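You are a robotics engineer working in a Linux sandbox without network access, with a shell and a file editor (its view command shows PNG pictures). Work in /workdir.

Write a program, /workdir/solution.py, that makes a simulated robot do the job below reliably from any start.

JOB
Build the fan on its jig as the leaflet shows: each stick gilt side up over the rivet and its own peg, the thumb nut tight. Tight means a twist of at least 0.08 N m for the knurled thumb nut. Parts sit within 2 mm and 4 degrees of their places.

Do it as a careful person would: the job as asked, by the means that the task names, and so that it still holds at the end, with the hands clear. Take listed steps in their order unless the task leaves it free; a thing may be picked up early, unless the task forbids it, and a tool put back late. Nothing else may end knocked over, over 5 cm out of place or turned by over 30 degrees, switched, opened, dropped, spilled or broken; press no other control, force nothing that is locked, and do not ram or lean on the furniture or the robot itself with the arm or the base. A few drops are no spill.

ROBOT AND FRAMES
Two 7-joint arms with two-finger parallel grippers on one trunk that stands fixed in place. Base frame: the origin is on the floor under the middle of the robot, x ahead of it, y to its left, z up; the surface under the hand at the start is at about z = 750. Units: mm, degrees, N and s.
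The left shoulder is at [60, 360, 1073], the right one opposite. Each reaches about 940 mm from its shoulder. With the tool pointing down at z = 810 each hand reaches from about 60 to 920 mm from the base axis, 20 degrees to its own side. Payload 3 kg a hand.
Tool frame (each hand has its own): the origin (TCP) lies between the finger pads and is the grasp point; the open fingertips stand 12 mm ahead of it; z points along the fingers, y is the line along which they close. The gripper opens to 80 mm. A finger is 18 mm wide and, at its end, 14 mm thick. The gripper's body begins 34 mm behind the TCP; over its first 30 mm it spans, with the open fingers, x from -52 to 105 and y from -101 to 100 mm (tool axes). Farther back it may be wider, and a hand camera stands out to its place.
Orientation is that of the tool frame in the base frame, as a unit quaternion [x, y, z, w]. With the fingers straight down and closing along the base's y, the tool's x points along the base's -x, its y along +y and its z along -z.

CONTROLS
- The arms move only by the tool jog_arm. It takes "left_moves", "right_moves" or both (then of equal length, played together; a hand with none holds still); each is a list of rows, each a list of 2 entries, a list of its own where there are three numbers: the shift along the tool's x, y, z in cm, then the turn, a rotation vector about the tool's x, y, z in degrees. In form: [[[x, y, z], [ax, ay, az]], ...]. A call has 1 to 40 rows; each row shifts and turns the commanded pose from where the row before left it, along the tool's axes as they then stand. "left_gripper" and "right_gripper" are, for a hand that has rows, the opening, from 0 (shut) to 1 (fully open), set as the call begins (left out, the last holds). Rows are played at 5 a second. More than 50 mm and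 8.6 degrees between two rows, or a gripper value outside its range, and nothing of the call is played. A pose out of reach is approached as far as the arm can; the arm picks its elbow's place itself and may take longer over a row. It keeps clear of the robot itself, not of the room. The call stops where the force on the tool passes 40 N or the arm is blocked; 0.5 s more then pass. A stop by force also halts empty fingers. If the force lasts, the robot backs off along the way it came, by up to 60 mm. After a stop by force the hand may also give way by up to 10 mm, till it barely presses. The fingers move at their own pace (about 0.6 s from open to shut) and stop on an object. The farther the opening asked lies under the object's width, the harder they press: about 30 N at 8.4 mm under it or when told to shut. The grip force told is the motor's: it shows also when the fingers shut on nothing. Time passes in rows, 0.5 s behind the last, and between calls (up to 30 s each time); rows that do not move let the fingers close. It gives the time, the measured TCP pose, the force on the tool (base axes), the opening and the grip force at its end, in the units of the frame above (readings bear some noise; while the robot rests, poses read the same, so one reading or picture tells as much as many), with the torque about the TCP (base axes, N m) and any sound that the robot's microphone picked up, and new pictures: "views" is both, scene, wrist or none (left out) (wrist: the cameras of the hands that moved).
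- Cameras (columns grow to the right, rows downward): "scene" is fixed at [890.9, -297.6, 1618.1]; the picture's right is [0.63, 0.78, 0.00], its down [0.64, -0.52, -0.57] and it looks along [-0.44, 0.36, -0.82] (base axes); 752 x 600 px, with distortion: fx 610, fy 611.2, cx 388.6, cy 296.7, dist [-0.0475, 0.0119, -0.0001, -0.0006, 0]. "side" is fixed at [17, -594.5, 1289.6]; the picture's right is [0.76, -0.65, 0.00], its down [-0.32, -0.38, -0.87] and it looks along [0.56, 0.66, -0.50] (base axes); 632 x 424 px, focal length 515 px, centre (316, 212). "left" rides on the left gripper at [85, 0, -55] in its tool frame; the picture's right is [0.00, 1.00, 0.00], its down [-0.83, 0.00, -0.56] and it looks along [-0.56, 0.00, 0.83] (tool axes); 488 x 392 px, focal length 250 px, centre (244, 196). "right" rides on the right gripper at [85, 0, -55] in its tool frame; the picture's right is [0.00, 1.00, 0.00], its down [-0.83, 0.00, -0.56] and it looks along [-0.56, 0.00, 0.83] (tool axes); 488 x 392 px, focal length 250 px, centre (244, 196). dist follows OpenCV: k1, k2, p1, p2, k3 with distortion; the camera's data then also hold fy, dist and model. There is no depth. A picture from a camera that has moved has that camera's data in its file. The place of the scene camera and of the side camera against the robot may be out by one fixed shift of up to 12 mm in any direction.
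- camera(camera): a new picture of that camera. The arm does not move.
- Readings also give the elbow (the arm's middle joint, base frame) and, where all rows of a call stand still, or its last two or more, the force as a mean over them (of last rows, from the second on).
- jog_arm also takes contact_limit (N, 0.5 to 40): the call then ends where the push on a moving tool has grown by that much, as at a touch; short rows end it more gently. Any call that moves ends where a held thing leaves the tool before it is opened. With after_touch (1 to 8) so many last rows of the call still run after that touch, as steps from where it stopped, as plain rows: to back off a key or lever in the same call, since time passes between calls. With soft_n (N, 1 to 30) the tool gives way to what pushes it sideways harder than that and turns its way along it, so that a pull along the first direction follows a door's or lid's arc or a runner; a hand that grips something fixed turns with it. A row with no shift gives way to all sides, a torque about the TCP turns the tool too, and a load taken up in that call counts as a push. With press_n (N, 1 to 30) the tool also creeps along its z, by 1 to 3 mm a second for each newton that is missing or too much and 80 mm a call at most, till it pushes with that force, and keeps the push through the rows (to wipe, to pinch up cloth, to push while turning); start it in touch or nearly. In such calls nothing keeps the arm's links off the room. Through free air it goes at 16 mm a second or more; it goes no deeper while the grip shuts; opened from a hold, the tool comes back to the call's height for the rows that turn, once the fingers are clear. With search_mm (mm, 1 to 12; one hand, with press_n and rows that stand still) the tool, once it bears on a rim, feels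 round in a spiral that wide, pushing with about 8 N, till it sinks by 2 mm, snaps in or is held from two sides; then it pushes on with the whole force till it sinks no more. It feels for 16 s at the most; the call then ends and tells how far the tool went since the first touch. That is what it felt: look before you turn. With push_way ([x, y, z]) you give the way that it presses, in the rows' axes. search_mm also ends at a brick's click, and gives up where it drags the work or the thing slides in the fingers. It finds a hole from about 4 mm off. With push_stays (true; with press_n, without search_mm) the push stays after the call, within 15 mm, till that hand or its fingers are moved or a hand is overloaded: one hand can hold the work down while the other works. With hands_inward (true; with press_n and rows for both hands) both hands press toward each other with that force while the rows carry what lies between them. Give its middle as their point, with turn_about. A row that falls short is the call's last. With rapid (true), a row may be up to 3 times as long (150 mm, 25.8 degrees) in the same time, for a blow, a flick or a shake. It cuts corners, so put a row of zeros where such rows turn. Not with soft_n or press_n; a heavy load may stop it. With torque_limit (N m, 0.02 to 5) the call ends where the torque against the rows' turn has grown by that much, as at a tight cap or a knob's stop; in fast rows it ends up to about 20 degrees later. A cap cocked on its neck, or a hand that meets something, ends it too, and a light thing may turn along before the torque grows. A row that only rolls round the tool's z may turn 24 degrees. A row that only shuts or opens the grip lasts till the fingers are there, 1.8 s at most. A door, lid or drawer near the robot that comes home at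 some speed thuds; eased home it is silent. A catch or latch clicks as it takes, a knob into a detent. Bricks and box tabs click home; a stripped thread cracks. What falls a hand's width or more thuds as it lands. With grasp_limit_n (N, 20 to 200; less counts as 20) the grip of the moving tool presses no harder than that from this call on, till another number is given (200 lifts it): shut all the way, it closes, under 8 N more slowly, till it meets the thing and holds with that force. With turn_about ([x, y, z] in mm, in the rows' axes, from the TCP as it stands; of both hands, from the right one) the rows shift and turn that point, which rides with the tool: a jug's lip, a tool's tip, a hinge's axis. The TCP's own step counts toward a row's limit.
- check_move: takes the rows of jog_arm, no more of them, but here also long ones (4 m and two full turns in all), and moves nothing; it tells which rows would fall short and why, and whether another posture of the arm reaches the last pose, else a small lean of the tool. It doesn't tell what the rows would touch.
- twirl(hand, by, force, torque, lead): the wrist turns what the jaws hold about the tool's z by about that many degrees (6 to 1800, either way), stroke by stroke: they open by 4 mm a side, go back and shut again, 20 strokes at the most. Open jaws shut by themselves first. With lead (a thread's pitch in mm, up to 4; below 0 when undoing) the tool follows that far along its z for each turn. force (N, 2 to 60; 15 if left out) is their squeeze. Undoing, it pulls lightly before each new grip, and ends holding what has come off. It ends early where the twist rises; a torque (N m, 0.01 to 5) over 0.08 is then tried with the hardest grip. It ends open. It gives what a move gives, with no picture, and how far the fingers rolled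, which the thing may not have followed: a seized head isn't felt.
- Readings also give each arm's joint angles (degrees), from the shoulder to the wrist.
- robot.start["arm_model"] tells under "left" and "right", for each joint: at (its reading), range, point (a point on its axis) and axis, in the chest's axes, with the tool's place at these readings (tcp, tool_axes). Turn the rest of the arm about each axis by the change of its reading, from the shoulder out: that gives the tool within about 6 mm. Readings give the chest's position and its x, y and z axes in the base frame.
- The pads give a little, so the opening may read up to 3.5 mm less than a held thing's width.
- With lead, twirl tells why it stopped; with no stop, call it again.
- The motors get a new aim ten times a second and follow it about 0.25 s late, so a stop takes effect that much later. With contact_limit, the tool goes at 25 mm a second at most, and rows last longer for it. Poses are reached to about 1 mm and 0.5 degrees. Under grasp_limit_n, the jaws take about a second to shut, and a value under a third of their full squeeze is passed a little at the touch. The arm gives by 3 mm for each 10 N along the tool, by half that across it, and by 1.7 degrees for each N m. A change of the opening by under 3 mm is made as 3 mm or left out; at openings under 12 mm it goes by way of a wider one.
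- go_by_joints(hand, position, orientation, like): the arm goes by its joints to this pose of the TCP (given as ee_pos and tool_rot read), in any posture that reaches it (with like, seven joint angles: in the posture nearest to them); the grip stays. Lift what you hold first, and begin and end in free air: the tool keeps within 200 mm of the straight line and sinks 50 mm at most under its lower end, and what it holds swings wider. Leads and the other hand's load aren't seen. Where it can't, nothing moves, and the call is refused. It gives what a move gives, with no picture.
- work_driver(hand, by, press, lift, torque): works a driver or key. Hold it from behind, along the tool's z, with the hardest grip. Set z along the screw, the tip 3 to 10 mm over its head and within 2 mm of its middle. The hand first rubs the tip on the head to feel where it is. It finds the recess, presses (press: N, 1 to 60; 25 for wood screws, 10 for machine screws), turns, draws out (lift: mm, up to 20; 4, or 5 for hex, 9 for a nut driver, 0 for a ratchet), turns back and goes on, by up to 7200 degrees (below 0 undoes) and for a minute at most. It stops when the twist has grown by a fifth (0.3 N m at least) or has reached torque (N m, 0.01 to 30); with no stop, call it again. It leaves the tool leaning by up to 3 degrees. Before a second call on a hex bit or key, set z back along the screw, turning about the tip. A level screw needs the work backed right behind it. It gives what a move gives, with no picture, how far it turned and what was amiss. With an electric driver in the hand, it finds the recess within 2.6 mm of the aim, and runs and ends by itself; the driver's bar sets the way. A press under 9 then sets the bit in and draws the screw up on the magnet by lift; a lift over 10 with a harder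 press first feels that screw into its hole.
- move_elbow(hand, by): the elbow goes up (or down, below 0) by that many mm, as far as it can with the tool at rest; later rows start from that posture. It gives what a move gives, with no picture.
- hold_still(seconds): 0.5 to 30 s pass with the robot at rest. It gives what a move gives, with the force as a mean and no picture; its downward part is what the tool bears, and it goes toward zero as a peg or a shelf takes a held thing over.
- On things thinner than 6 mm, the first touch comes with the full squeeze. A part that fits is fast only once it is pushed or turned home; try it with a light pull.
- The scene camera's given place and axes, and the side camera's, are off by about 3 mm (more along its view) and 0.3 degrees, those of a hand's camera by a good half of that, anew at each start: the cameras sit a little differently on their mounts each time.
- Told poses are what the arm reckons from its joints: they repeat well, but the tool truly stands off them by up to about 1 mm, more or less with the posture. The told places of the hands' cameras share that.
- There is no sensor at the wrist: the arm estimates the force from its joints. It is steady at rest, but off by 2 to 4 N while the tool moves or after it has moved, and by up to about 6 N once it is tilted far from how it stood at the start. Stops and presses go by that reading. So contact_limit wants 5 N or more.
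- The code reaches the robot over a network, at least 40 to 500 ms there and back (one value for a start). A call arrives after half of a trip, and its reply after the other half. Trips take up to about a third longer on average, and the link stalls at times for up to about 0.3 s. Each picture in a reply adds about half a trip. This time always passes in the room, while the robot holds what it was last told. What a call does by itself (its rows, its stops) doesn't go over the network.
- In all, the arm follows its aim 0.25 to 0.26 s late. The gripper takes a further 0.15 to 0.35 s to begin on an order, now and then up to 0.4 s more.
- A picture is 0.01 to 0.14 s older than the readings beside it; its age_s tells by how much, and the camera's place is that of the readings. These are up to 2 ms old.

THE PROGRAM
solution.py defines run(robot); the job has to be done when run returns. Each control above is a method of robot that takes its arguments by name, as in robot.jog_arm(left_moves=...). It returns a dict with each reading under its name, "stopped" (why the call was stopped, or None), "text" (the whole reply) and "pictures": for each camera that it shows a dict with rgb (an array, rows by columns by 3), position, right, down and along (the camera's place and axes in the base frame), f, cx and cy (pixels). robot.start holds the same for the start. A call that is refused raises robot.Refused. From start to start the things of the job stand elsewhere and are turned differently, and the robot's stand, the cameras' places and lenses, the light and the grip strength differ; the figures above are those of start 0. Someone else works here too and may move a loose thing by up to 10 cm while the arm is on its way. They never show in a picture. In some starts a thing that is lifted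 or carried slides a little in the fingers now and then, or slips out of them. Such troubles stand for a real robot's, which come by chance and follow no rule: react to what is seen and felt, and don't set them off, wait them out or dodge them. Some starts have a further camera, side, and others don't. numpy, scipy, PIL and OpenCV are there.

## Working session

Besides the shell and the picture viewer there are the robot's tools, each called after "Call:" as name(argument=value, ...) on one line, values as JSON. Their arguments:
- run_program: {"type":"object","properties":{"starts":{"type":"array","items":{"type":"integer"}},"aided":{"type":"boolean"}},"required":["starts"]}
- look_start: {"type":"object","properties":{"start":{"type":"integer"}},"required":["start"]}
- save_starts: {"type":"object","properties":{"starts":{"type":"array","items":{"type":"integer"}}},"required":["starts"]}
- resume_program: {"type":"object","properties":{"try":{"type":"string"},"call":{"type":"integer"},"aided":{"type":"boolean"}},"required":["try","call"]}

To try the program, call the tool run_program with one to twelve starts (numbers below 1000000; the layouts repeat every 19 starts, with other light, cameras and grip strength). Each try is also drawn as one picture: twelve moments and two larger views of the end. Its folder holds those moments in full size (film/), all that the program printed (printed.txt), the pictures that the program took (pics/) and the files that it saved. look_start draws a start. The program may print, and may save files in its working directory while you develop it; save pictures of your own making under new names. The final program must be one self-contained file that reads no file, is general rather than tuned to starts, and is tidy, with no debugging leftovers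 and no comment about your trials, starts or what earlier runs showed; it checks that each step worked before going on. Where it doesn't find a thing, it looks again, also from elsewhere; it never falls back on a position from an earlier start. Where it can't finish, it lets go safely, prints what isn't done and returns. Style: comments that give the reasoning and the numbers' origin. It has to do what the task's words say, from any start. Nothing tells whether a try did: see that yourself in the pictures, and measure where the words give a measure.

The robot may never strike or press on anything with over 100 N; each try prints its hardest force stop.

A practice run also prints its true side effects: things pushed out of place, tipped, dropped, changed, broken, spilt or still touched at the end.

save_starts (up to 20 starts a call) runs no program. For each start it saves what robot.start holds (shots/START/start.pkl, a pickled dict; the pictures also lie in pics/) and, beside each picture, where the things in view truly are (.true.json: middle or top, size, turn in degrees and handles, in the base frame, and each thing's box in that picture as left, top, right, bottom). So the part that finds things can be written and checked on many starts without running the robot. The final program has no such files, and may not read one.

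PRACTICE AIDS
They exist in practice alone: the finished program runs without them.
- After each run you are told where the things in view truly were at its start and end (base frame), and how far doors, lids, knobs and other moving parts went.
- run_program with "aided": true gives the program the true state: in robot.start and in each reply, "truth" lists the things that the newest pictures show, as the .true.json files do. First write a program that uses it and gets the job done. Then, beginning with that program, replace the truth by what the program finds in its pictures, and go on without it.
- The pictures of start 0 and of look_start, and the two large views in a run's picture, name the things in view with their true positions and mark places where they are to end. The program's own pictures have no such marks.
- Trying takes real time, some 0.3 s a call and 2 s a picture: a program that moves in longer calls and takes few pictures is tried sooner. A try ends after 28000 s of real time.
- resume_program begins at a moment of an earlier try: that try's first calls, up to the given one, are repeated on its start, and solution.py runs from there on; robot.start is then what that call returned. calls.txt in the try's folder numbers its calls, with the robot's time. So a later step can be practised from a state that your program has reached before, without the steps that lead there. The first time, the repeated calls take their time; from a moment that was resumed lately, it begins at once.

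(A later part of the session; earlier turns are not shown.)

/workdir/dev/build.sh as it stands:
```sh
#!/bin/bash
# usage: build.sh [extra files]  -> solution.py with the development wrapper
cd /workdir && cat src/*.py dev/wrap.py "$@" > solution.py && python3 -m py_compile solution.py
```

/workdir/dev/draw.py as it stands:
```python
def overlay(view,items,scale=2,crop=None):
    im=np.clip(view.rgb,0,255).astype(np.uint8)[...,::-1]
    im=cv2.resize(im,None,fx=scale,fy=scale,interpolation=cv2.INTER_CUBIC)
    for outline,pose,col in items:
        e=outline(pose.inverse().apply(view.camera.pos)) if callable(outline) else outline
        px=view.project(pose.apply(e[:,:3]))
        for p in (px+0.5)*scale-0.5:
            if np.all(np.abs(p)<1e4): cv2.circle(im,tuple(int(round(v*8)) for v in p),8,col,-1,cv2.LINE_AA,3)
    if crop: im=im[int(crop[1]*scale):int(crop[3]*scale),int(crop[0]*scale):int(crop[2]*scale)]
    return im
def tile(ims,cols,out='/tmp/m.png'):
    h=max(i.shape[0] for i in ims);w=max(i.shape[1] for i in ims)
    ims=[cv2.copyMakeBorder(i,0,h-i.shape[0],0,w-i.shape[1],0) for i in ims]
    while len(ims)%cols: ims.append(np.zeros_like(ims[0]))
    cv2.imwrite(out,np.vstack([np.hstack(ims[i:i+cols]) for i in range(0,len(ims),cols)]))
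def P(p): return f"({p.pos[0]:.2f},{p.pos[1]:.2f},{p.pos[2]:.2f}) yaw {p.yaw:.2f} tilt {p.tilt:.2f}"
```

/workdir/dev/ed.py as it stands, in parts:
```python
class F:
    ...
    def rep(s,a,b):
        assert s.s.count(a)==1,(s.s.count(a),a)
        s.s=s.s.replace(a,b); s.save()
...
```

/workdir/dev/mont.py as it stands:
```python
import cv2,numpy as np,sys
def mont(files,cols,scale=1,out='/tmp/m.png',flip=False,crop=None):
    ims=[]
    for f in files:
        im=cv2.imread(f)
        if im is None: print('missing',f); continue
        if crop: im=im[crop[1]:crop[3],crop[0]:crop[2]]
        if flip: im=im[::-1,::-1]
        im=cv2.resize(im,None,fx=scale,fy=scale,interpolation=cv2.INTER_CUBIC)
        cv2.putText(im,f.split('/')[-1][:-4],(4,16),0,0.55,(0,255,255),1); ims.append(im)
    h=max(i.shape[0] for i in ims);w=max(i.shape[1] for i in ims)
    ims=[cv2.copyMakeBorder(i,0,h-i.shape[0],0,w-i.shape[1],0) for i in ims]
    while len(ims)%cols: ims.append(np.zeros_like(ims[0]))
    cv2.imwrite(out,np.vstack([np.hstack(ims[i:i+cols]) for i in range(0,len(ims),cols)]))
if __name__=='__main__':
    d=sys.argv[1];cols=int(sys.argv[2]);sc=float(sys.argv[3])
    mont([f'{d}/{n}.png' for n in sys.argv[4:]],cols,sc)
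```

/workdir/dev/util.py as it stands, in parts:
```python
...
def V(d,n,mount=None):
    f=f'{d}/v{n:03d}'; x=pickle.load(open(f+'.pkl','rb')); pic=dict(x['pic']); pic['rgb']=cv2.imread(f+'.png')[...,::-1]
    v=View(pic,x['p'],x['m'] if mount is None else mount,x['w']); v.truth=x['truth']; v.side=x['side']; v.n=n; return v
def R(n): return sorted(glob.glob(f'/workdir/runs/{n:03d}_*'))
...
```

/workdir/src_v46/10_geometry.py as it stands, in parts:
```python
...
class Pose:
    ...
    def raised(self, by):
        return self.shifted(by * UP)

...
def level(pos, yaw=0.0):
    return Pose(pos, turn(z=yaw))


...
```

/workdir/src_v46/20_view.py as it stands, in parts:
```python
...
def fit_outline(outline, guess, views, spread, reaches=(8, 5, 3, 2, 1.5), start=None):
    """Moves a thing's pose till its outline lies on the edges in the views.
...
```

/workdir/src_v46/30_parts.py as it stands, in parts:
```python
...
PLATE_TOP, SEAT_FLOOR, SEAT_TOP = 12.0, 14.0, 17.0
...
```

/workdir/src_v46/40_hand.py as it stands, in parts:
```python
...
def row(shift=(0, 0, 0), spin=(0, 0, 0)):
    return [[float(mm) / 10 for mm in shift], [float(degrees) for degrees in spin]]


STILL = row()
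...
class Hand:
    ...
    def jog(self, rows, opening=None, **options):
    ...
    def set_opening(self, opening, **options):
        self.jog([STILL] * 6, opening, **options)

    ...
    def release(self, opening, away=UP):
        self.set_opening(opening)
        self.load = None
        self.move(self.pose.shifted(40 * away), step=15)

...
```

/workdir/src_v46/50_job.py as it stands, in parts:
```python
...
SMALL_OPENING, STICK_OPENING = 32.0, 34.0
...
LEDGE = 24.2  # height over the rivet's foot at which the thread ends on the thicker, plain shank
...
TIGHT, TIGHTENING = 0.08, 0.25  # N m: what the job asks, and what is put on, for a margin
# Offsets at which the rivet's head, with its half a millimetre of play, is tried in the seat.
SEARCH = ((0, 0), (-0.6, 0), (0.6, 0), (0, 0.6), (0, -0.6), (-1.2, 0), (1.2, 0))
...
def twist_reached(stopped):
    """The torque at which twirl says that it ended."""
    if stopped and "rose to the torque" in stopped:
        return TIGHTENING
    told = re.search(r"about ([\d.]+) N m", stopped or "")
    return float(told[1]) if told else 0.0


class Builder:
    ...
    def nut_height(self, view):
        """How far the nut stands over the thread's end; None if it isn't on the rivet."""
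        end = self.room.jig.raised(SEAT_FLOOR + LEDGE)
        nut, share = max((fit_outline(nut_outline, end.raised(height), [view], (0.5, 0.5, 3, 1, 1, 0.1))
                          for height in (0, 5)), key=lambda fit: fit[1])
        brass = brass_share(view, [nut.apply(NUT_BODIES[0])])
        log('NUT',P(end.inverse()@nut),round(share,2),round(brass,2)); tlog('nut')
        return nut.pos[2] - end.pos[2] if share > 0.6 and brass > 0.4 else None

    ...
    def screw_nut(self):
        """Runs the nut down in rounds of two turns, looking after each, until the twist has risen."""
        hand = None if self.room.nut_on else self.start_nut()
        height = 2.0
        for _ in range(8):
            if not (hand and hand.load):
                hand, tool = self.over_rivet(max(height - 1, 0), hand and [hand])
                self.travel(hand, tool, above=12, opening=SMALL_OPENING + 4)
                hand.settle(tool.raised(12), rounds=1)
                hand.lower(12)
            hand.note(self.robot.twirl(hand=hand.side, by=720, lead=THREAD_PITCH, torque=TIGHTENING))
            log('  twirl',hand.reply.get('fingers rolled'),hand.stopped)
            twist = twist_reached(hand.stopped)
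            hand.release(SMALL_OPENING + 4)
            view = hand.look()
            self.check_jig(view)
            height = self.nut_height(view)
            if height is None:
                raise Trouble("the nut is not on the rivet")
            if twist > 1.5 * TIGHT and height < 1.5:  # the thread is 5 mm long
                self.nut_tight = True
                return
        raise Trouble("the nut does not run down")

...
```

```bash
cd /workdir; cut -c1-200 runs/047_start80/log.txt | grep -v guard | grep -v 'TRUE red'
```

```text
    r t=736.9 [412.3 100.3 853.1] h 27.1 sw [-0.14 -0.08] w 36.0 gf 0.0 f [ 0.4 -0.1  0.2] q [ 53  24   0 121   0  35  26] 
    r t=737.9 [412.4 100.4 853.1] h 27.1 sw [-0.14 -0.08] w 36.0 gf 0.0 f [ 0.5 -0.1  0.2] q [ 53  24   0 121   0  35  26] 
start [-0.25, 0.0, 0.15]
  TRUE fan rivet [413.0, 100.0, 789.0] -4.0 0 [773.0, 805.0]
  TRUE knurled thumb nut [413.0, 100.0, 805.0] 61.0 0 [797.0, 812.0]
    r t=739.3 [412.1 100.3 824.9] h 27.1 sw [-0.14 -0.08] w 36.0 gf 0.0 f [ 0.3 -0.6 -0.8] q [ 53  28   0 121   0  32  26] 
    r t=741.3 [412.3 100.8 812.7] h 27.1 sw [-0.14 -0.08] w 36.0 gf 0.1 f [ 0.4  0.9 -0.4] q [ 53  29   0 120   0  30  26] 
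    r t=743.5 [412.3 100.7 812.8] h 27.1 sw [-0.14 -0.08] w 20.1 gf 22.2 f [ 0.5  0.6 -0.2] q [ 53  29   0 120   0  30  26] 
    r t=744.5 [412.3 100.7 812.8] h 27.1 sw [-0.14 -0.08] w 20.1 gf 21.8 f [ 0.5  0.6 -0.1] q [ 53  29   0 120   0  30  26] 
gripped [-0.09, -0.16, 0.12]
  TRUE fan rivet [413.0, 100.0, 789.0] -4.0 1 [773.0, 805.0]
  TRUE knurled thumb nut [413.0, 101.0, 805.0] 61.0 1 [797.0, 812.0]
    r t=745.7 [412.3 100.7 812.9] h 28.0 sw [-0.14 -0.08] w 20.1 gf 21.6 f [ 0.7  0.9 -0.3] q [ 52  29   0 120   0  30  25] 
    r t=746.8 [412.3 100.7 812.9] h 28.0 sw [-0.14 -0.08] w 20.1 gf 22.3 f [ 0.7  0.8 -0.3] q [ 52  29   0 120   0  30  25] 
back 1 [-0.13, 0.08, 0.17]
  TRUE fan rivet [413.0, 100.0, 789.0] -3.0 1 [773.0, 805.0]
  TRUE knurled thumb nut [413.0, 101.0, 805.0] 62.0 1 [797.0, 812.0]
    r t=748.0 [412.3 100.7 812.9] h 29.0 sw [-0.14 -0.08] w 20.1 gf 21.6 f [ 0.9  0.7 -0.2] q [ 52  29   0 120  -1  30  24] 
    r t=749.0 [412.3 100.7 812.9] h 29.0 sw [-0.14 -0.08] w 20.1 gf 21.5 f [ 0.9  0.7 -0.3] q [ 52  29   0 120  -1  30  24] 
back 2 [-0.13, 0.08, 0.18]
  TRUE fan rivet [413.0, 100.0, 789.0] -2.0 1 [773.0, 805.0]
  TRUE knurled thumb nut [413.0, 101.0, 805.0] 63.0 1 [797.0, 812.0]
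    r t=750.4 [412.3 100.7 812.9] h 30.0 sw [-0.14 -0.08] w 20.1 gf 22.3 f [ 0.9  0.3 -0.4] q [ 52  29   1 120  -1  30  23] 
    r t=751.4 [412.3 100.7 812.9] h 30.0 sw [-0.14 -0.08] w 20.1 gf 22.0 f [ 0.9  0.5 -0.3] q [ 52  29   1 120  -1  30  23] 
back 3 [-0.14, 0.13, 0.15]
  TRUE fan rivet [413.0, 100.0, 789.0] -1.0 1 [773.0, 805.0]
  TRUE knurled thumb nut [413.0, 101.0, 805.0] 64.0 1 [797.0, 812.0]
    r t=752.6 [412.3 100.7 812.9] h 31.0 sw [-0.14 -0.08] w 20.1 gf 21.6 f [ 0.7  0.7 -0.4] q [ 52  29   1 120  -1  30  22] 
    r t=753.6 [412.3 100.7 812.9] h 31.0 sw [-0.14 -0.08] w 20.1 gf 21.9 f [ 0.6  0.6 -0.4] q [ 52  29   1 120  -1  30  22] 
back 4 [-0.11, 0.22, 0.14]
  TRUE fan rivet [413.0, 100.0, 789.0] 0.0 1 [773.0, 805.0]
  TRUE knurled thumb nut [413.0, 101.0, 805.0] 65.0 1 [797.0, 812.0]
    r t=755.0 [412.3 100.7 812.9] h 32.0 sw [-0.14 -0.08] w 20.1 gf 22.2 f [ 0.4  0.8 -0.5] q [ 52  29   1 120  -1  30  21] 
    r t=756.0 [412.3 100.7 812.9] h 32.0 sw [-0.14 -0.08] w 20.1 gf 21.6 f [ 0.3  0.7 -0.5] q [ 52  29   1 120  -1  30  21] 
back 5 [-0.16, 0.11, -0.01]
  TRUE fan rivet [413.0, 100.0, 789.0] 1.0 1 [773.0, 805.0]
  TRUE knurled thumb nut [413.0, 101.0, 805.0] 66.0 1 [797.0, 812.0]
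    r t=758.3 [412.3 100.7 812.9] h 32.0 sw [-0.14 -0.08] w 36.0 gf 0.1 f [ 0.3  0.7 -0.4] q [ 52  29   1 120  -1  30  22] 
    r t=759.9 [412.2 100.6 852.7] h 32.0 sw [-0.14 -0.08] w 36.0 gf 0.0 f [ 0.  -0.5  0.1] q [ 51  24   1 121  -1  35  21] 
    r t=760.9 [412.2 100.6 852.6] h 32.0 sw [-0.14 -0.08] w 36.0 gf 0.2 f [-0.1 -0.6  0.2] q [ 51  24   1 121  -1  35  21] 
released [-0.01, 0.16, -0.09]
  TRUE fan rivet [413.0, 100.0, 789.0] 1.0 0 [773.0, 805.0]
  TRUE knurled thumb nut [413.0, 100.0, 805.0] 66.0 0 [797.0, 812.0]
    r t=766.6 [412.2 100.6 852.6] h 32.0 sw [-0.14 -0.08] w 36.0 gf 0.1 f [ 0.  -0.6  0.2] q [ 51  24   1 121  -1  35  21] 
    r t=767.6 [412.2 100.7 852.6] h 32.0 sw [-0.14 -0.08] w 36.0 gf 0.0 f [-0.1 -0.5  0.1] q [ 51  24   1 121  -1  35  21] 
later [-0.02, 0.16, -0.09]
  TRUE fan rivet [413.0, 100.0, 789.0] 1.0 0 [773.0, 805.0]
  TRUE knurled thumb nut [413.0, 100.0, 805.0] 66.0 0 [797.0, 812.0]
```

```bash
cd /workdir; cat dev/util.py dev/ed.py | head -80; grep -h -B3 '^NUT (' runs/04[0-4]*/log.txt runs/03*/log.txt | grep -E 'NUT|look' | paste - - | cut -c1-120 | tail -50
```

```text
import pickle,glob,sys,os
import numpy as np
np.set_printoptions(suppress=True,linewidth=170,precision=2)
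src=''.join(open(f).read() for f in sorted(glob.glob(''+os.environ.get("SRC","/workdir/src")+'/*.py')))
exec(compile(src,'src','exec'),globals())
def old(f,mount=CAMERA_PLACE):
    d=pickle.load(open(f,'rb'));return View(d['pic'],d['p'],mount,d['w'])
exec(open('/workdir/dev/draw.py').read(),globals())
def V(d,n,mount=None):
    f=f'{d}/v{n:03d}'; x=pickle.load(open(f+'.pkl','rb')); pic=dict(x['pic']); pic['rgb']=cv2.imread(f+'.png')[...,::-1]
    v=View(pic,x['p'],x['m'] if mount is None else mount,x['w']); v.truth=x['truth']; v.side=x['side']; v.n=n; return v
def R(n): return sorted(glob.glob(f'/workdir/runs/{n:03d}_*'))
def survey(d,ns=(('r',(1,2)),('l',(3,4,5,6)))):
    out=[]
    for side,k in ns:
        m=camera_mount([V(d,n) for n in k])
        out+=[V(d,n,m if m is not None else CAMERA_PLACE) for n in k]
    return out
def truths(vs,name):
    o={}
    for v in vs:
        for t in v.truth or []:
            if name in t['name']: o[(t['name'],tuple(t['centre']))]=t
    return list(o.values())
class F:
    def __init__(s,name):
        import glob
        s.path=glob.glob(f'/workdir/src/{name}*.py')[0]; s.s=open(s.path).read()
    def rep(s,a,b):
        assert s.s.count(a)==1,(s.s.count(a),a)
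        s.s=s.s.replace(a,b); s.save()
    def between(s,a,b,new):
        i=s.s.index(a); j=s.s.index(b,i)
        s.s=s.s[:i]+new+s.s[j:]; s.save()
    def save(s): open(s.path,'w').write(s.s)
  look v119	NUT (0.05,-0.06,2.95) yaw -0.00 tilt 0.49 0.97 0.87
  look v120	NUT (0.01,-0.21,1.39) yaw 0.00 tilt 0.35 0.97 0.86
  look v121	NUT (0.13,-0.39,0.02) yaw 0.00 tilt 0.58 0.99 0.84
  look v122	NUT (0.02,-0.29,0.08) yaw -0.00 tilt 0.23 0.94 0.87
  look v123	NUT (-0.13,0.21,-0.65) yaw -0.00 tilt 0.41 0.97 0.85
  look v056	NUT (0.17,0.53,2.22) yaw -0.00 tilt 0.70 0.97 0.89
  look v057	NUT (0.20,0.47,0.63) yaw -0.00 tilt 0.63 0.97 0.89
  look v058	NUT (0.08,0.59,-1.20) yaw 0.00 tilt 0.69 0.99 0.89
  look v059	NUT (0.15,0.13,-1.44) yaw 0.00 tilt 0.67 0.78 0.9
  look v061	NUT (-0.12,-0.10,2.71) yaw -0.00 tilt 0.39 0.96 0.89
  look v062	NUT (-0.21,0.11,0.92) yaw 0.00 tilt 0.40 1.0 0.89
  look v063	NUT (-0.14,0.21,-0.92) yaw 0.00 tilt 0.50 0.97 0.89
  look v064	NUT (-0.38,0.73,-5.19) yaw 0.00 tilt 0.35 0.67 0.82
  look v070	NUT (-0.05,0.33,2.05) yaw 0.00 tilt 0.71 0.96 0.9
  look v071	NUT (-0.09,0.31,0.44) yaw 0.00 tilt 0.82 0.96 0.91
  look v072	NUT (-0.12,0.26,-1.30) yaw 0.01 tilt 0.97 0.97 0.92
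  look v073	NUT (-0.06,0.44,-0.96) yaw 0.00 tilt 0.68 0.97 0.93
  look v074	NUT (-0.61,0.67,-5.24) yaw 0.00 tilt 0.47 0.78 0.81
  look v060	NUT (-0.10,0.14,0.84) yaw -0.00 tilt 0.92 0.96
  look v071	NUT (0.03,0.01,1.09) yaw -0.00 tilt 0.60 0.96
  look v053	NUT (-0.60,0.44,1.25) yaw 0.00 tilt 0.60 0.91 0.9
  look v054	NUT (-0.33,0.36,0.01) yaw 0.00 tilt 0.79 0.94 0.91
  look v055	NUT (-0.17,0.18,-1.45) yaw 0.00 tilt 0.90 0.96 0.92
  look v056	NUT (-0.26,0.08,-1.22) yaw -0.00 tilt 0.23 0.91 0.86
  look v083	NUT (-0.56,-0.20,1.72) yaw 0.00 tilt 0.59 0.94 0.86
  look v084	NUT (-0.48,-0.02,0.05) yaw 0.00 tilt 0.42 0.91 0.87
  look v085	NUT (-0.34,-0.09,-1.61) yaw -0.00 tilt 0.59 0.93 0.89
  look v086	NUT (0.63,0.22,-1.80) yaw 0.00 tilt 0.36 0.9 0.86
  look v065	NUT (0.16,0.12,2.43) yaw 0.00 tilt 0.61 0.97 0.87
  look v066	NUT (0.12,0.26,1.38) yaw -0.00 tilt 0.61 0.97 0.88
  look v067	NUT (0.12,0.20,-0.43) yaw -0.00 tilt 0.63 0.96 0.89
  look v068	NUT (-0.22,0.30,-0.37) yaw 0.00 tilt 0.66 0.93 0.86
  look v055	NUT (-0.41,0.22,1.24) yaw 0.00 tilt 0.59 0.93 0.9
  look v056	NUT (-0.62,0.17,-0.51) yaw 0.00 tilt 0.94 0.96 0.9
  look v057	NUT (-0.32,0.12,-1.68) yaw 0.00 tilt 0.68 0.88 0.91
  look v058	NUT (-0.11,0.35,-0.77) yaw 0.00 tilt 0.91 0.91 0.93
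```

```bash
cd /workdir; cat > /tmp/tn.py <<'EOF'
exec(open('/workdir/dev/util.py').read())
import re
def log(*a): pass
for d in R(44)+R(40)+R(39)+R(38)+R(37)+R(36):
    L=open(d+'/log.txt').read().split('\n')
    for i,l in enumerate(L):
        if l.startswith('NUT (') and L[i-1].startswith('  jig') and 'look' in L[i-2]:
            n=int(L[i-2].split('v')[1]); m=re.findall(r'-?[\d.]+',L[i-1]); jig=level([float(x) for x in m[:3]],float(m[3]))
            v=V(d,n); end=jig.raised(SEAT_FLOOR+LEDGE); out=[]
            for h in (-2,0,2,5):
                nut,share=fit_outline(nut_outline,end.raised(h),[v],(0.5,0.5,3,1,1,0.1)); out.append((round(nut.pos[2]-end.pos[2],1),round(share,2)))
            o2=[]
            for h in (-1,2,5):
                nut,share=fit_outline(nut_outline,end.raised(h),[v],(0.5,0.5,1.5,1,1,0.1),(4,3,2,1.5)); o2.append((round(nut.pos[2]-end.pos[2],1),round(share,2)))
            print(d[-11:],n,[(float(a),float(b)) for a,b in out],'|',[(float(a),float(b)) for a,b in o2])
EOF
python3 /tmp/tn.py; python3 dev/mont.py runs/044_start80 2 1.5 v063 v064
```

```text
044_start78 56 [(2.2, 0.97), (2.2, 0.97), (2.3, 0.97), (2.3, 0.97)] | [(2.0, 0.97), (2.3, 0.97), (2.5, 0.97)]
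044_start78 57 [(0.6, 0.97), (0.6, 0.97), (0.7, 0.97), (0.8, 0.97)] | [(0.5, 0.97), (0.8, 0.97), (6.9, 0.56)]
044_start78 58 [(-1.3, 0.99), (-1.2, 0.99), (-1.2, 0.99), (5.7, 0.65)] | [(-1.2, 0.99), (3.5, 0.38), (5.5, 0.63)]
044_start78 59 [(-1.5, 0.78), (-1.4, 0.77), (-1.4, 0.77), (5.2, 0.63)] | [(-1.4, 0.77), (-1.1, 0.8), (5.5, 0.63)]
044_start80 61 [(2.7, 0.96), (2.7, 0.96), (2.8, 0.96), (2.8, 0.96)] | [(-2.1, 0.65), (2.7, 0.96), (3.0, 0.96)]
044_start80 62 [(0.9, 1.0), (0.9, 1.0), (1.0, 1.0), (1.1, 1.0)] | [(0.8, 1.0), (1.1, 1.0), (8.0, 0.48)]
044_start80 63 [(-1.0, 0.97), (-0.9, 0.97), (-0.9, 0.97), (6.3, 0.48)] | [(-0.9, 0.97), (-0.6, 0.97), (6.6, 0.49)]
044_start80 64 [(-5.3, 0.72), (-4.8, 0.62), (-0.3, 0.9), (6.1, 0.63)] | [(-0.4, 0.9), (-0.2, 0.9), (6.0, 0.63)]
044_start84 70 [(2.0, 0.96), (2.1, 0.96), (2.1, 0.96), (2.2, 0.96)] | [(1.8, 0.96), (2.1, 0.96), (2.4, 0.96)]
044_start84 71 [(0.4, 0.96), (0.4, 0.96), (0.5, 0.96), (0.6, 0.96)] | [(0.3, 0.96), (0.6, 0.96), (6.9, 0.48)]
044_start84 72 [(-1.4, 0.97), (-1.3, 0.97), (-1.2, 0.97), (6.9, 0.52)] | [(-1.3, 0.97), (-1.0, 0.97), (6.5, 0.48)]
044_start84 73 [(-1.0, 0.99), (-1.0, 0.97), (-0.9, 0.99), (6.7, 0.52)] | [(-1.0, 0.99), (-0.7, 0.99), (5.6, 0.48)]
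044_start84 74 [(-5.3, 0.8), (-5.3, 0.8), (-0.6, 0.94), (4.5, 0.64)] | [(-0.6, 0.94), (-0.4, 0.91), (4.6, 0.62)]
040_start49 119 [(2.8, 0.97), (2.9, 0.96), (3.0, 0.97), (3.0, 0.97)] | [(-0.8, 0.74), (2.9, 0.96), (3.3, 0.94)]
040_start49 120 [(1.3, 0.97), (1.4, 0.97), (1.4, 0.97), (1.5, 0.97)] | [(1.2, 0.97), (1.5, 0.97), (5.3, 0.52)]
040_start49 121 [(-0.0, 0.99), (0.0, 0.99), (-0.1, 0.94), (5.1, 0.62)] | [(-0.1, 0.99), (0.2, 0.99), (5.2, 0.62)]
040_start49 122 [(0.0, 0.94), (0.1, 0.94), (0.1, 0.94), (6.7, 0.58)] | [(-0.0, 0.94), (0.2, 0.94), (6.4, 0.56)]
040_start49 123 [(-0.7, 0.97), (-0.6, 0.97), (-0.6, 0.97), (6.1, 0.55)] | [(-0.7, 0.97), (-0.4, 0.97), (6.0, 0.58)]
037_start64 65 [(2.4, 0.97), (2.4, 0.97), (2.5, 0.97), (2.6, 0.97)] | [(2.2, 0.97), (2.4, 0.97), (2.7, 0.97)]
037_start64 66 [(1.3, 0.97), (1.4, 0.97), (1.4, 0.97), (1.5, 0.97)] | [(1.2, 0.97), (1.5, 0.97), (8.0, 0.58)]
037_start64 67 [(-0.5, 0.96), (-0.4, 0.96), (-0.4, 0.96), (-0.3, 0.96)] | [(-0.5, 0.96), (-0.2, 0.96), (6.6, 0.57)]
037_start64 68 [(-4.8, 0.71), (-0.4, 0.93), (-0.3, 0.93), (5.7, 0.59)] | [(-0.4, 0.94), (-0.2, 0.94), (5.7, 0.59)]
037_start73 55 [(1.1, 0.91), (1.2, 0.91), (1.2, 0.91), (1.3, 0.93)] | [(1.0, 0.91), (1.2, 0.93), (1.4, 0.93)]
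037_start73 56 [(-0.5, 0.96), (-0.5, 0.96), (-0.5, 0.96), (-0.4, 0.96)] | [(-0.5, 0.96), (-0.3, 0.94), (7.3, 0.39)]
037_start73 57 [(-1.7, 0.88), (-1.7, 0.88), (-1.6, 0.88), (-1.6, 0.88)] | [(-1.7, 0.88), (-1.4, 0.87), (5.9, 0.45)]
037_start73 58 [(-0.8, 0.9), (-0.8, 0.9), (-0.7, 0.91), (7.0, 0.57)] | [(-0.8, 0.91), (-0.6, 0.91), (6.7, 0.55)]
```

View /tmp/m.png

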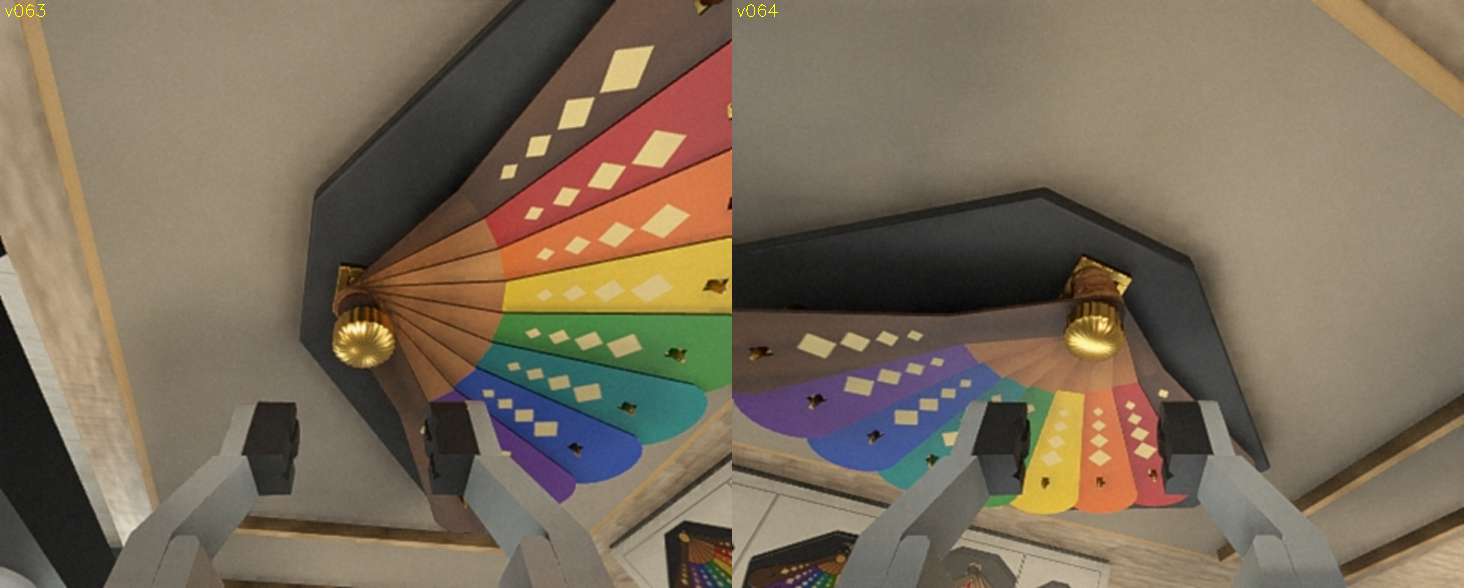

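```bash
cd /workdir; cat > /tmp/e.py <<'EOF'
exec(open('/workdir/dev/ed.py').read())
f=F('50')
f.rep('''        nut, share = max((fit_outline(nut_outline, end.raised(height), [view], (0.5, 0.5, 3, 1, 1, 0.1))
                          for height in (0, 5)), key=lambda fit: fit[1])
''','''        nut, share = max((fit_outline(nut_outline, end.raised(height), [view], (0.5, 0.5, 1.5, 1, 1, 0.1),
                                      (4, 3, 2, 1.5)) for height in (-1, 2, 5)), key=lambda fit: fit[1])
''')
f.rep('''            twist = twist_reached(hand.stopped)
            hand.release(SMALL_OPENING + 4)
''','''            risen = twist_reached(hand.stopped) > 1.5 * TIGHT
            if risen:
                # The rivet now stands at the end of its play. It follows the tight nut back to the middle.
                hand.set_opening(0)
                hand.jog([row(spin=(0, 0, -RIVET_PLAY))] + [STILL] * 2)
            hand.release(SMALL_OPENING + 4)
''')
f.rep("if twist > 1.5 * TIGHT and height < 1.5:","if risen and height < 1.5:")
f.rep('''# Offsets at which the rivet's head''','''RIVET_PLAY = 3.5  # a 14 mm square can turn by about 4 degrees either way in a 15 mm seat
# Offsets at which the rivet's head''')
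EOF
python3 /tmp/e.py && dev/build.sh
```

```text
(no output)
```

Call:
run_program(starts=[81,85,86,89])

```text
start 81: the program ran to its end; ended at 1077 s after 489 calls; force stops 0; side effects: none; picture: runs/048_start81/film.png
truly, at the start (base frame, mm): fan jig middle [493.0, 50.0, 780.0], turned -90.0 degrees; fan rivet middle [256.0, 79.0, 766.0], turned 86.0 degrees; fan guard stick middle [373.0, 347.0, 770.0], turned 90.0 degrees; red fan stick middle [538.0, -246.0, 770.0], turned -90.0 degrees; orange fan stick middle [503.0, 347.0, 770.0], turned 90.0 degrees; yellow fan stick middle [343.0, -246.0, 770.0], turned -90.0 degrees; green fan stick middle [603.0, -246.0, 770.0], turned -90.0 degrees; teal fan stick middle [438.0, 347.0, 770.0], turned 90.0 degrees; blue fan stick middle [408.0, -246.0, 770.0], turned -90.0 degrees; purple fan stick middle [568.0, 347.0, 770.0], turned 90.0 degrees; fan guard stick middle [473.0, -246.0, 770.0], turned -90.0 degrees; knurled thumb nut middle [357.0, 128.0, 766.0], turned 72.0 degrees; fan leaflet middle [768.0, 5.0, 883.0], turned -88.0 degrees; fan kit board middle [468.0, 50.0, 759.0], turned -90.0 degrees
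truly, at the end (base frame, mm): fan jig middle [493.0, 50.0, 780.0], turned -90.0 degrees; fan rivet middle [413.0, 50.0, 789.0], turned 89.0 degrees; fan guard stick middle [458.0, 118.0, 779.0], turned 56.0 degrees; red fan stick middle [474.0, 105.0, 781.0], turned 42.0 degrees; orange fan stick middle [485.0, 89.0, 783.0], turned 28.0 degrees; yellow fan stick middle [492.0, 70.0, 785.0], turned 14.0 degrees; green fan stick middle [494.0, 50.0, 787.0], turned 0.0 degrees; teal fan stick middle [492.0, 30.0, 789.0], turned -14.0 degrees; blue fan stick middle [485.0, 12.0, 791.0], turned -28.0 degrees; purple fan stick middle [473.0, -5.0, 793.0], turned -42.0 degrees; fan guard stick middle [458.0, -17.0, 795.0], turned -56.0 degrees; knurled thumb nut middle [413.0, 50.0, 805.0], turned 71.0 degrees
Looking again: the left hand has lost what it held
Looking again: the right hand was stopped in row 4 (right hand): the held thing left the tool; the commanded pose is now the measured one
Looking again: the stick sits badly in the fingers
The fan is built.

start 85: the program ran to its end; ended at 998 s after 408 calls; force stops 0; side effects: none; picture: runs/048_start85/film.png
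truly, at the start (base frame, mm): fan jig middle [493.0, 50.0, 780.0], turned -90.0 degrees; fan rivet middle [305.0, -117.0, 775.0], turned 178.0 degrees; fan guard stick middle [373.0, 347.0, 770.0], turned 90.0 degrees; red fan stick middle [538.0, -246.0, 770.0], turned -90.0 degrees; orange fan stick middle [503.0, 347.0, 770.0], turned 90.0 degrees; yellow fan stick middle [343.0, -246.0, 770.0], turned -90.0 degrees; green fan stick middle [603.0, -246.0, 770.0], turned -90.0 degrees; teal fan stick middle [438.0, 347.0, 770.0], turned 90.0 degrees; blue fan stick middle [408.0, -246.0, 770.0], turned -90.0 degrees; purple fan stick middle [568.0, 347.0, 770.0], turned 90.0 degrees; fan guard stick middle [473.0, -246.0, 770.0], turned -90.0 degrees; knurled thumb nut middle [348.0, 15.0, 766.0], turned 132.0 degrees; fan leaflet middle [766.0, 86.0, 883.0], turned -90.0 degrees; fan kit board middle [468.0, 50.0, 759.0], turned -90.0 degrees
truly, at the end (base frame, mm): fan jig middle [493.0, 50.0, 780.0], turned -90.0 degrees; fan rivet middle [413.0, 50.0, 789.0], turned 179.0 degrees; fan guard stick middle [459.0, 118.0, 779.0], turned 56.0 degrees; red fan stick middle [474.0, 105.0, 781.0], turned 42.0 degrees; orange fan stick middle [485.0, 89.0, 783.0], turned 28.0 degrees; yellow fan stick middle [492.0, 70.0, 785.0], turned 14.0 degrees; green fan stick middle [495.0, 51.0, 787.0], turned 0.0 degrees; teal fan stick middle [492.0, 31.0, 789.0], turned -14.0 degrees; blue fan stick middle [485.0, 12.0, 791.0], turned -28.0 degrees; purple fan stick middle [474.0, -5.0, 793.0], turned -42.0 degrees; fan guard stick middle [459.0, -17.0, 795.0], turned -56.0 degrees; knurled thumb nut middle [413.0, 50.0, 805.0], turned 161.0 degrees
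Looking again: the left hand was stopped in row 8 (left hand): the held thing left the tool; the commanded pose is now the measured one
The fan is built.

start 86: the program ran to its end; ended at 717 s after 350 calls; force stops 0; side effects: none; picture: runs/048_start86/film.png
truly, at the start (base frame, mm): fan jig middle [493.0, 50.0, 780.0], turned -90.0 degrees; fan rivet middle [327.0, 337.0, 775.0], turned 137.0 degrees; fan guard stick middle [373.0, 347.0, 770.0], turned 90.0 degrees; red fan stick middle [538.0, -246.0, 770.0], turned -90.0 degrees; orange fan stick middle [503.0, 347.0, 770.0], turned 90.0 degrees; yellow fan stick middle [343.0, -246.0, 770.0], turned -90.0 degrees; green fan stick middle [603.0, -246.0, 770.0], turned -90.0 degrees; teal fan stick middle [438.0, 347.0, 770.0], turned 90.0 degrees; blue fan stick middle [408.0, -246.0, 770.0], turned -90.0 degrees; purple fan stick middle [568.0, 347.0, 770.0], turned 90.0 degrees; fan guard stick middle [473.0, -246.0, 770.0], turned -90.0 degrees; knurled thumb nut middle [297.0, -28.0, 766.0], turned 157.0 degrees; fan leaflet middle [780.0, 45.0, 883.0], turned -93.0 degrees; fan kit board middle [468.0, 50.0, 759.0], turned -90.0 degrees
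truly, at the end (base frame, mm): fan jig middle [493.0, 50.0, 780.0], turned -90.0 degrees; fan rivet middle [413.0, 50.0, 789.0], turned 90.0 degrees; fan guard stick middle [458.0, 118.0, 779.0], turned 56.0 degrees; red fan stick middle [474.0, 105.0, 781.0], turned 42.0 degrees; orange fan stick middle [485.0, 89.0, 783.0], turned 28.0 degrees; yellow fan stick middle [492.0, 70.0, 785.0], turned 14.0 degrees; green fan stick middle [495.0, 50.0, 787.0], turned 0.0 degrees; teal fan stick middle [492.0, 30.0, 789.0], turned -14.0 degrees; blue fan stick middle [485.0, 12.0, 791.0], turned -28.0 degrees; purple fan stick middle [474.0, -4.0, 793.0], turned -42.0 degrees; fan guard stick middle [459.0, -17.0, 795.0], turned -56.0 degrees; knurled thumb nut middle [413.0, 50.0, 805.0], turned 157.0 degrees
The fan is built.

start 89: the program ran to its end; ended at 933 s after 360 calls; force stops 0; side effects: none; picture: runs/048_start89/film.png
truly, at the start (base frame, mm): fan jig middle [493.0, 50.0, 780.0], turned -90.0 degrees; fan rivet middle [326.0, 310.0, 775.0], turned 180.0 degrees; fan guard stick middle [373.0, 347.0, 770.0], turned 90.0 degrees; red fan stick middle [538.0, -246.0, 770.0], turned -90.0 degrees; orange fan stick middle [503.0, 347.0, 770.0], turned 90.0 degrees; yellow fan stick middle [343.0, -246.0, 770.0], turned -90.0 degrees; green fan stick middle [603.0, -246.0, 770.0], turned -90.0 degrees; teal fan stick middle [438.0, 347.0, 770.0], turned 90.0 degrees; blue fan stick middle [408.0, -246.0, 770.0], turned -90.0 degrees; purple fan stick middle [568.0, 347.0, 770.0], turned 90.0 degrees; fan guard stick middle [473.0, -246.0, 770.0], turned -90.0 degrees; knurled thumb nut middle [313.0, -98.0, 766.0], turned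 -40.0 degrees; fan kit board middle [468.0, 50.0, 759.0], turned -90.0 degrees; fan leaflet middle [784.0, -10.0, 883.0], turned -84.0 degrees
truly, at the end (base frame, mm): fan jig middle [493.0, 50.0, 780.0], turned -90.0 degrees; fan rivet middle [413.0, 50.0, 789.0], turned 179.0 degrees; fan guard stick middle [458.0, 118.0, 779.0], turned 56.0 degrees; red fan stick middle [474.0, 105.0, 781.0], turned 42.0 degrees; orange fan stick middle [485.0, 88.0, 783.0], turned 28.0 degrees; yellow fan stick middle [492.0, 69.0, 785.0], turned 14.0 degrees; green fan stick middle [494.0, 50.0, 787.0], turned 0.0 degrees; teal fan stick middle [492.0, 30.0, 789.0], turned -14.0 degrees; blue fan stick middle [485.0, 12.0, 791.0], turned -28.0 degrees; purple fan stick middle [473.0, -4.0, 793.0], turned -42.0 degrees; fan guard stick middle [459.0, -17.0, 795.0], turned -56.0 degrees; knurled thumb nut middle [413.0, 50.0, 805.0], turned -30.0 degrees
The fan is built.
```

```bash
cd /workdir; cat dev/lg.sh; for r in 81 85 86 89; do echo == $r; grep -E 'TROUBLE|HANDOVER|UNTWIST|PUTBACK|^PUT|DRAG|TRIAL\+|ON SHANK|MEET|NUT \(|twirl' runs/048_start$r/log.txt | cut -c1-170; grep -c TRIAL runs/048_start$r/log.txt; done
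```

```text
#!/bin/bash
# usage: lg.sh RUN [grep pattern]
for d in /workdir/runs/$(printf %03d $1)_*; do echo "== $d"; tail -4 $d/printed.txt; grep -v "^    [lr] t=\|^  look v" $d/log.txt | grep -E "${2:-.}" | sed 's/np.float64//g' | cut -c1-${3:-230}; done
== 81
TROUBLE the left hand has lost what it held
TRIAL+ -3.638724146922339
TROUBLE the right hand was stopped in row 4 (right hand): the held thing left the tool; the commanded pose is now the measured one
TROUBLE the stick sits badly in the fingers
PUTBACK purple (581.91,264.26,770.58) yaw 90.09 tilt 0.01 84.1342813091411 [ 4.39 12.59 -0.33]
UNTWIST left [48.5, 1.9, -52.1, 126.8, -0.7, 86.1, -4.0]
TRIAL+ -2.7654941151038095
  twirl 720.0 None
NUT (-0.13,-0.03,2.58) yaw -0.00 tilt 0.94 0.99 0.92
UNTWIST left [-25.6, 24.3, 62.2, 141.3, -41.3, 33.4, -190.0]
  twirl 720.0 None
NUT (-0.07,-0.06,1.25) yaw -0.00 tilt 0.71 0.94 0.9
UNTWIST left [-24.7, 25.0, 61.7, 140.5, -41.3, 34.8, -189.4]
  twirl 720.0 None
NUT (-0.20,-0.27,0.00) yaw -0.00 tilt 0.34 0.96 0.9
UNTWIST left [-24.9, 24.5, 61.1, 141.3, -42.4, 32.6, -189.2]
  twirl 219.0 it turns too hard, or the strokes slip, at about 0.24 N m
NUT (-0.41,-0.15,-1.06) yaw -0.00 tilt 0.29 0.93 0.88
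12
== 85
TROUBLE the left hand was stopped in row 8 (left hand): the held thing left the tool; the commanded pose is now the measured one
TRIAL+ -2.7861888978991907
  twirl 720.0 None
NUT (-0.26,-0.47,3.12) yaw -0.00 tilt 0.77 0.99 0.9
UNTWIST left [-30.1, 29.1, 66.5, 140.4, -48.6, 37.1, -184.6]
  twirl 720.0 None
NUT (-0.27,-0.17,1.13) yaw -0.00 tilt 0.94 0.93 0.9
UNTWIST left [-24.7, 24.0, 61.2, 141.4, -40.8, 32.9, -190.4]
  twirl 720.0 None
NUT (-0.19,-0.42,-0.08) yaw -0.00 tilt 0.74 0.96 0.89
UNTWIST left [-25.0, 25.3, 61.6, 140.7, -42.4, 34.3, -188.9]
  twirl 234.0 the twist at the wrist rose to the torque asked for
NUT (0.08,0.08,-0.86) yaw 0.00 tilt 0.05 0.94 0.9
10
== 86
TRIAL+ -2.9762526285026
TRIAL+ -2.359205764723452
  twirl 720.0 None
NUT (-0.14,-0.20,2.16) yaw 0.00 tilt 0.41 0.99 0.91
  twirl 720.0 None
NUT (-0.07,-0.04,0.39) yaw 0.00 tilt 0.60 0.96 0.91
  twirl 720.0 None
NUT (-0.15,0.02,-1.09) yaw 0.00 tilt 0.37 0.97 0.91
  twirl 245.0 the twist at the wrist rose to the torque asked for
NUT (-0.28,-0.10,-0.27) yaw -0.00 tilt 0.87 0.93 0.88
11
== 89
TRIAL+ -1.6229376201897026
  twirl 720.0 None
NUT (-0.02,0.15,1.60) yaw 0.00 tilt 0.76 1.0 0.92
  twirl 720.0 None
NUT (-0.05,0.28,0.07) yaw 0.00 tilt 0.70 0.99 0.92
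  twirl 720.0 None
NUT (-0.05,0.34,-1.36) yaw -0.00 tilt 0.56 0.93 0.92
  twirl 720.0 None
NUT (-0.03,0.30,-0.93) yaw 0.00 tilt 0.74 0.97 0.92
  twirl 647.0 the twist at the wrist rose to the torque asked for
NUT (-0.18,0.31,-0.44) yaw -0.00 tilt 0.91 0.96 0.88
10
```

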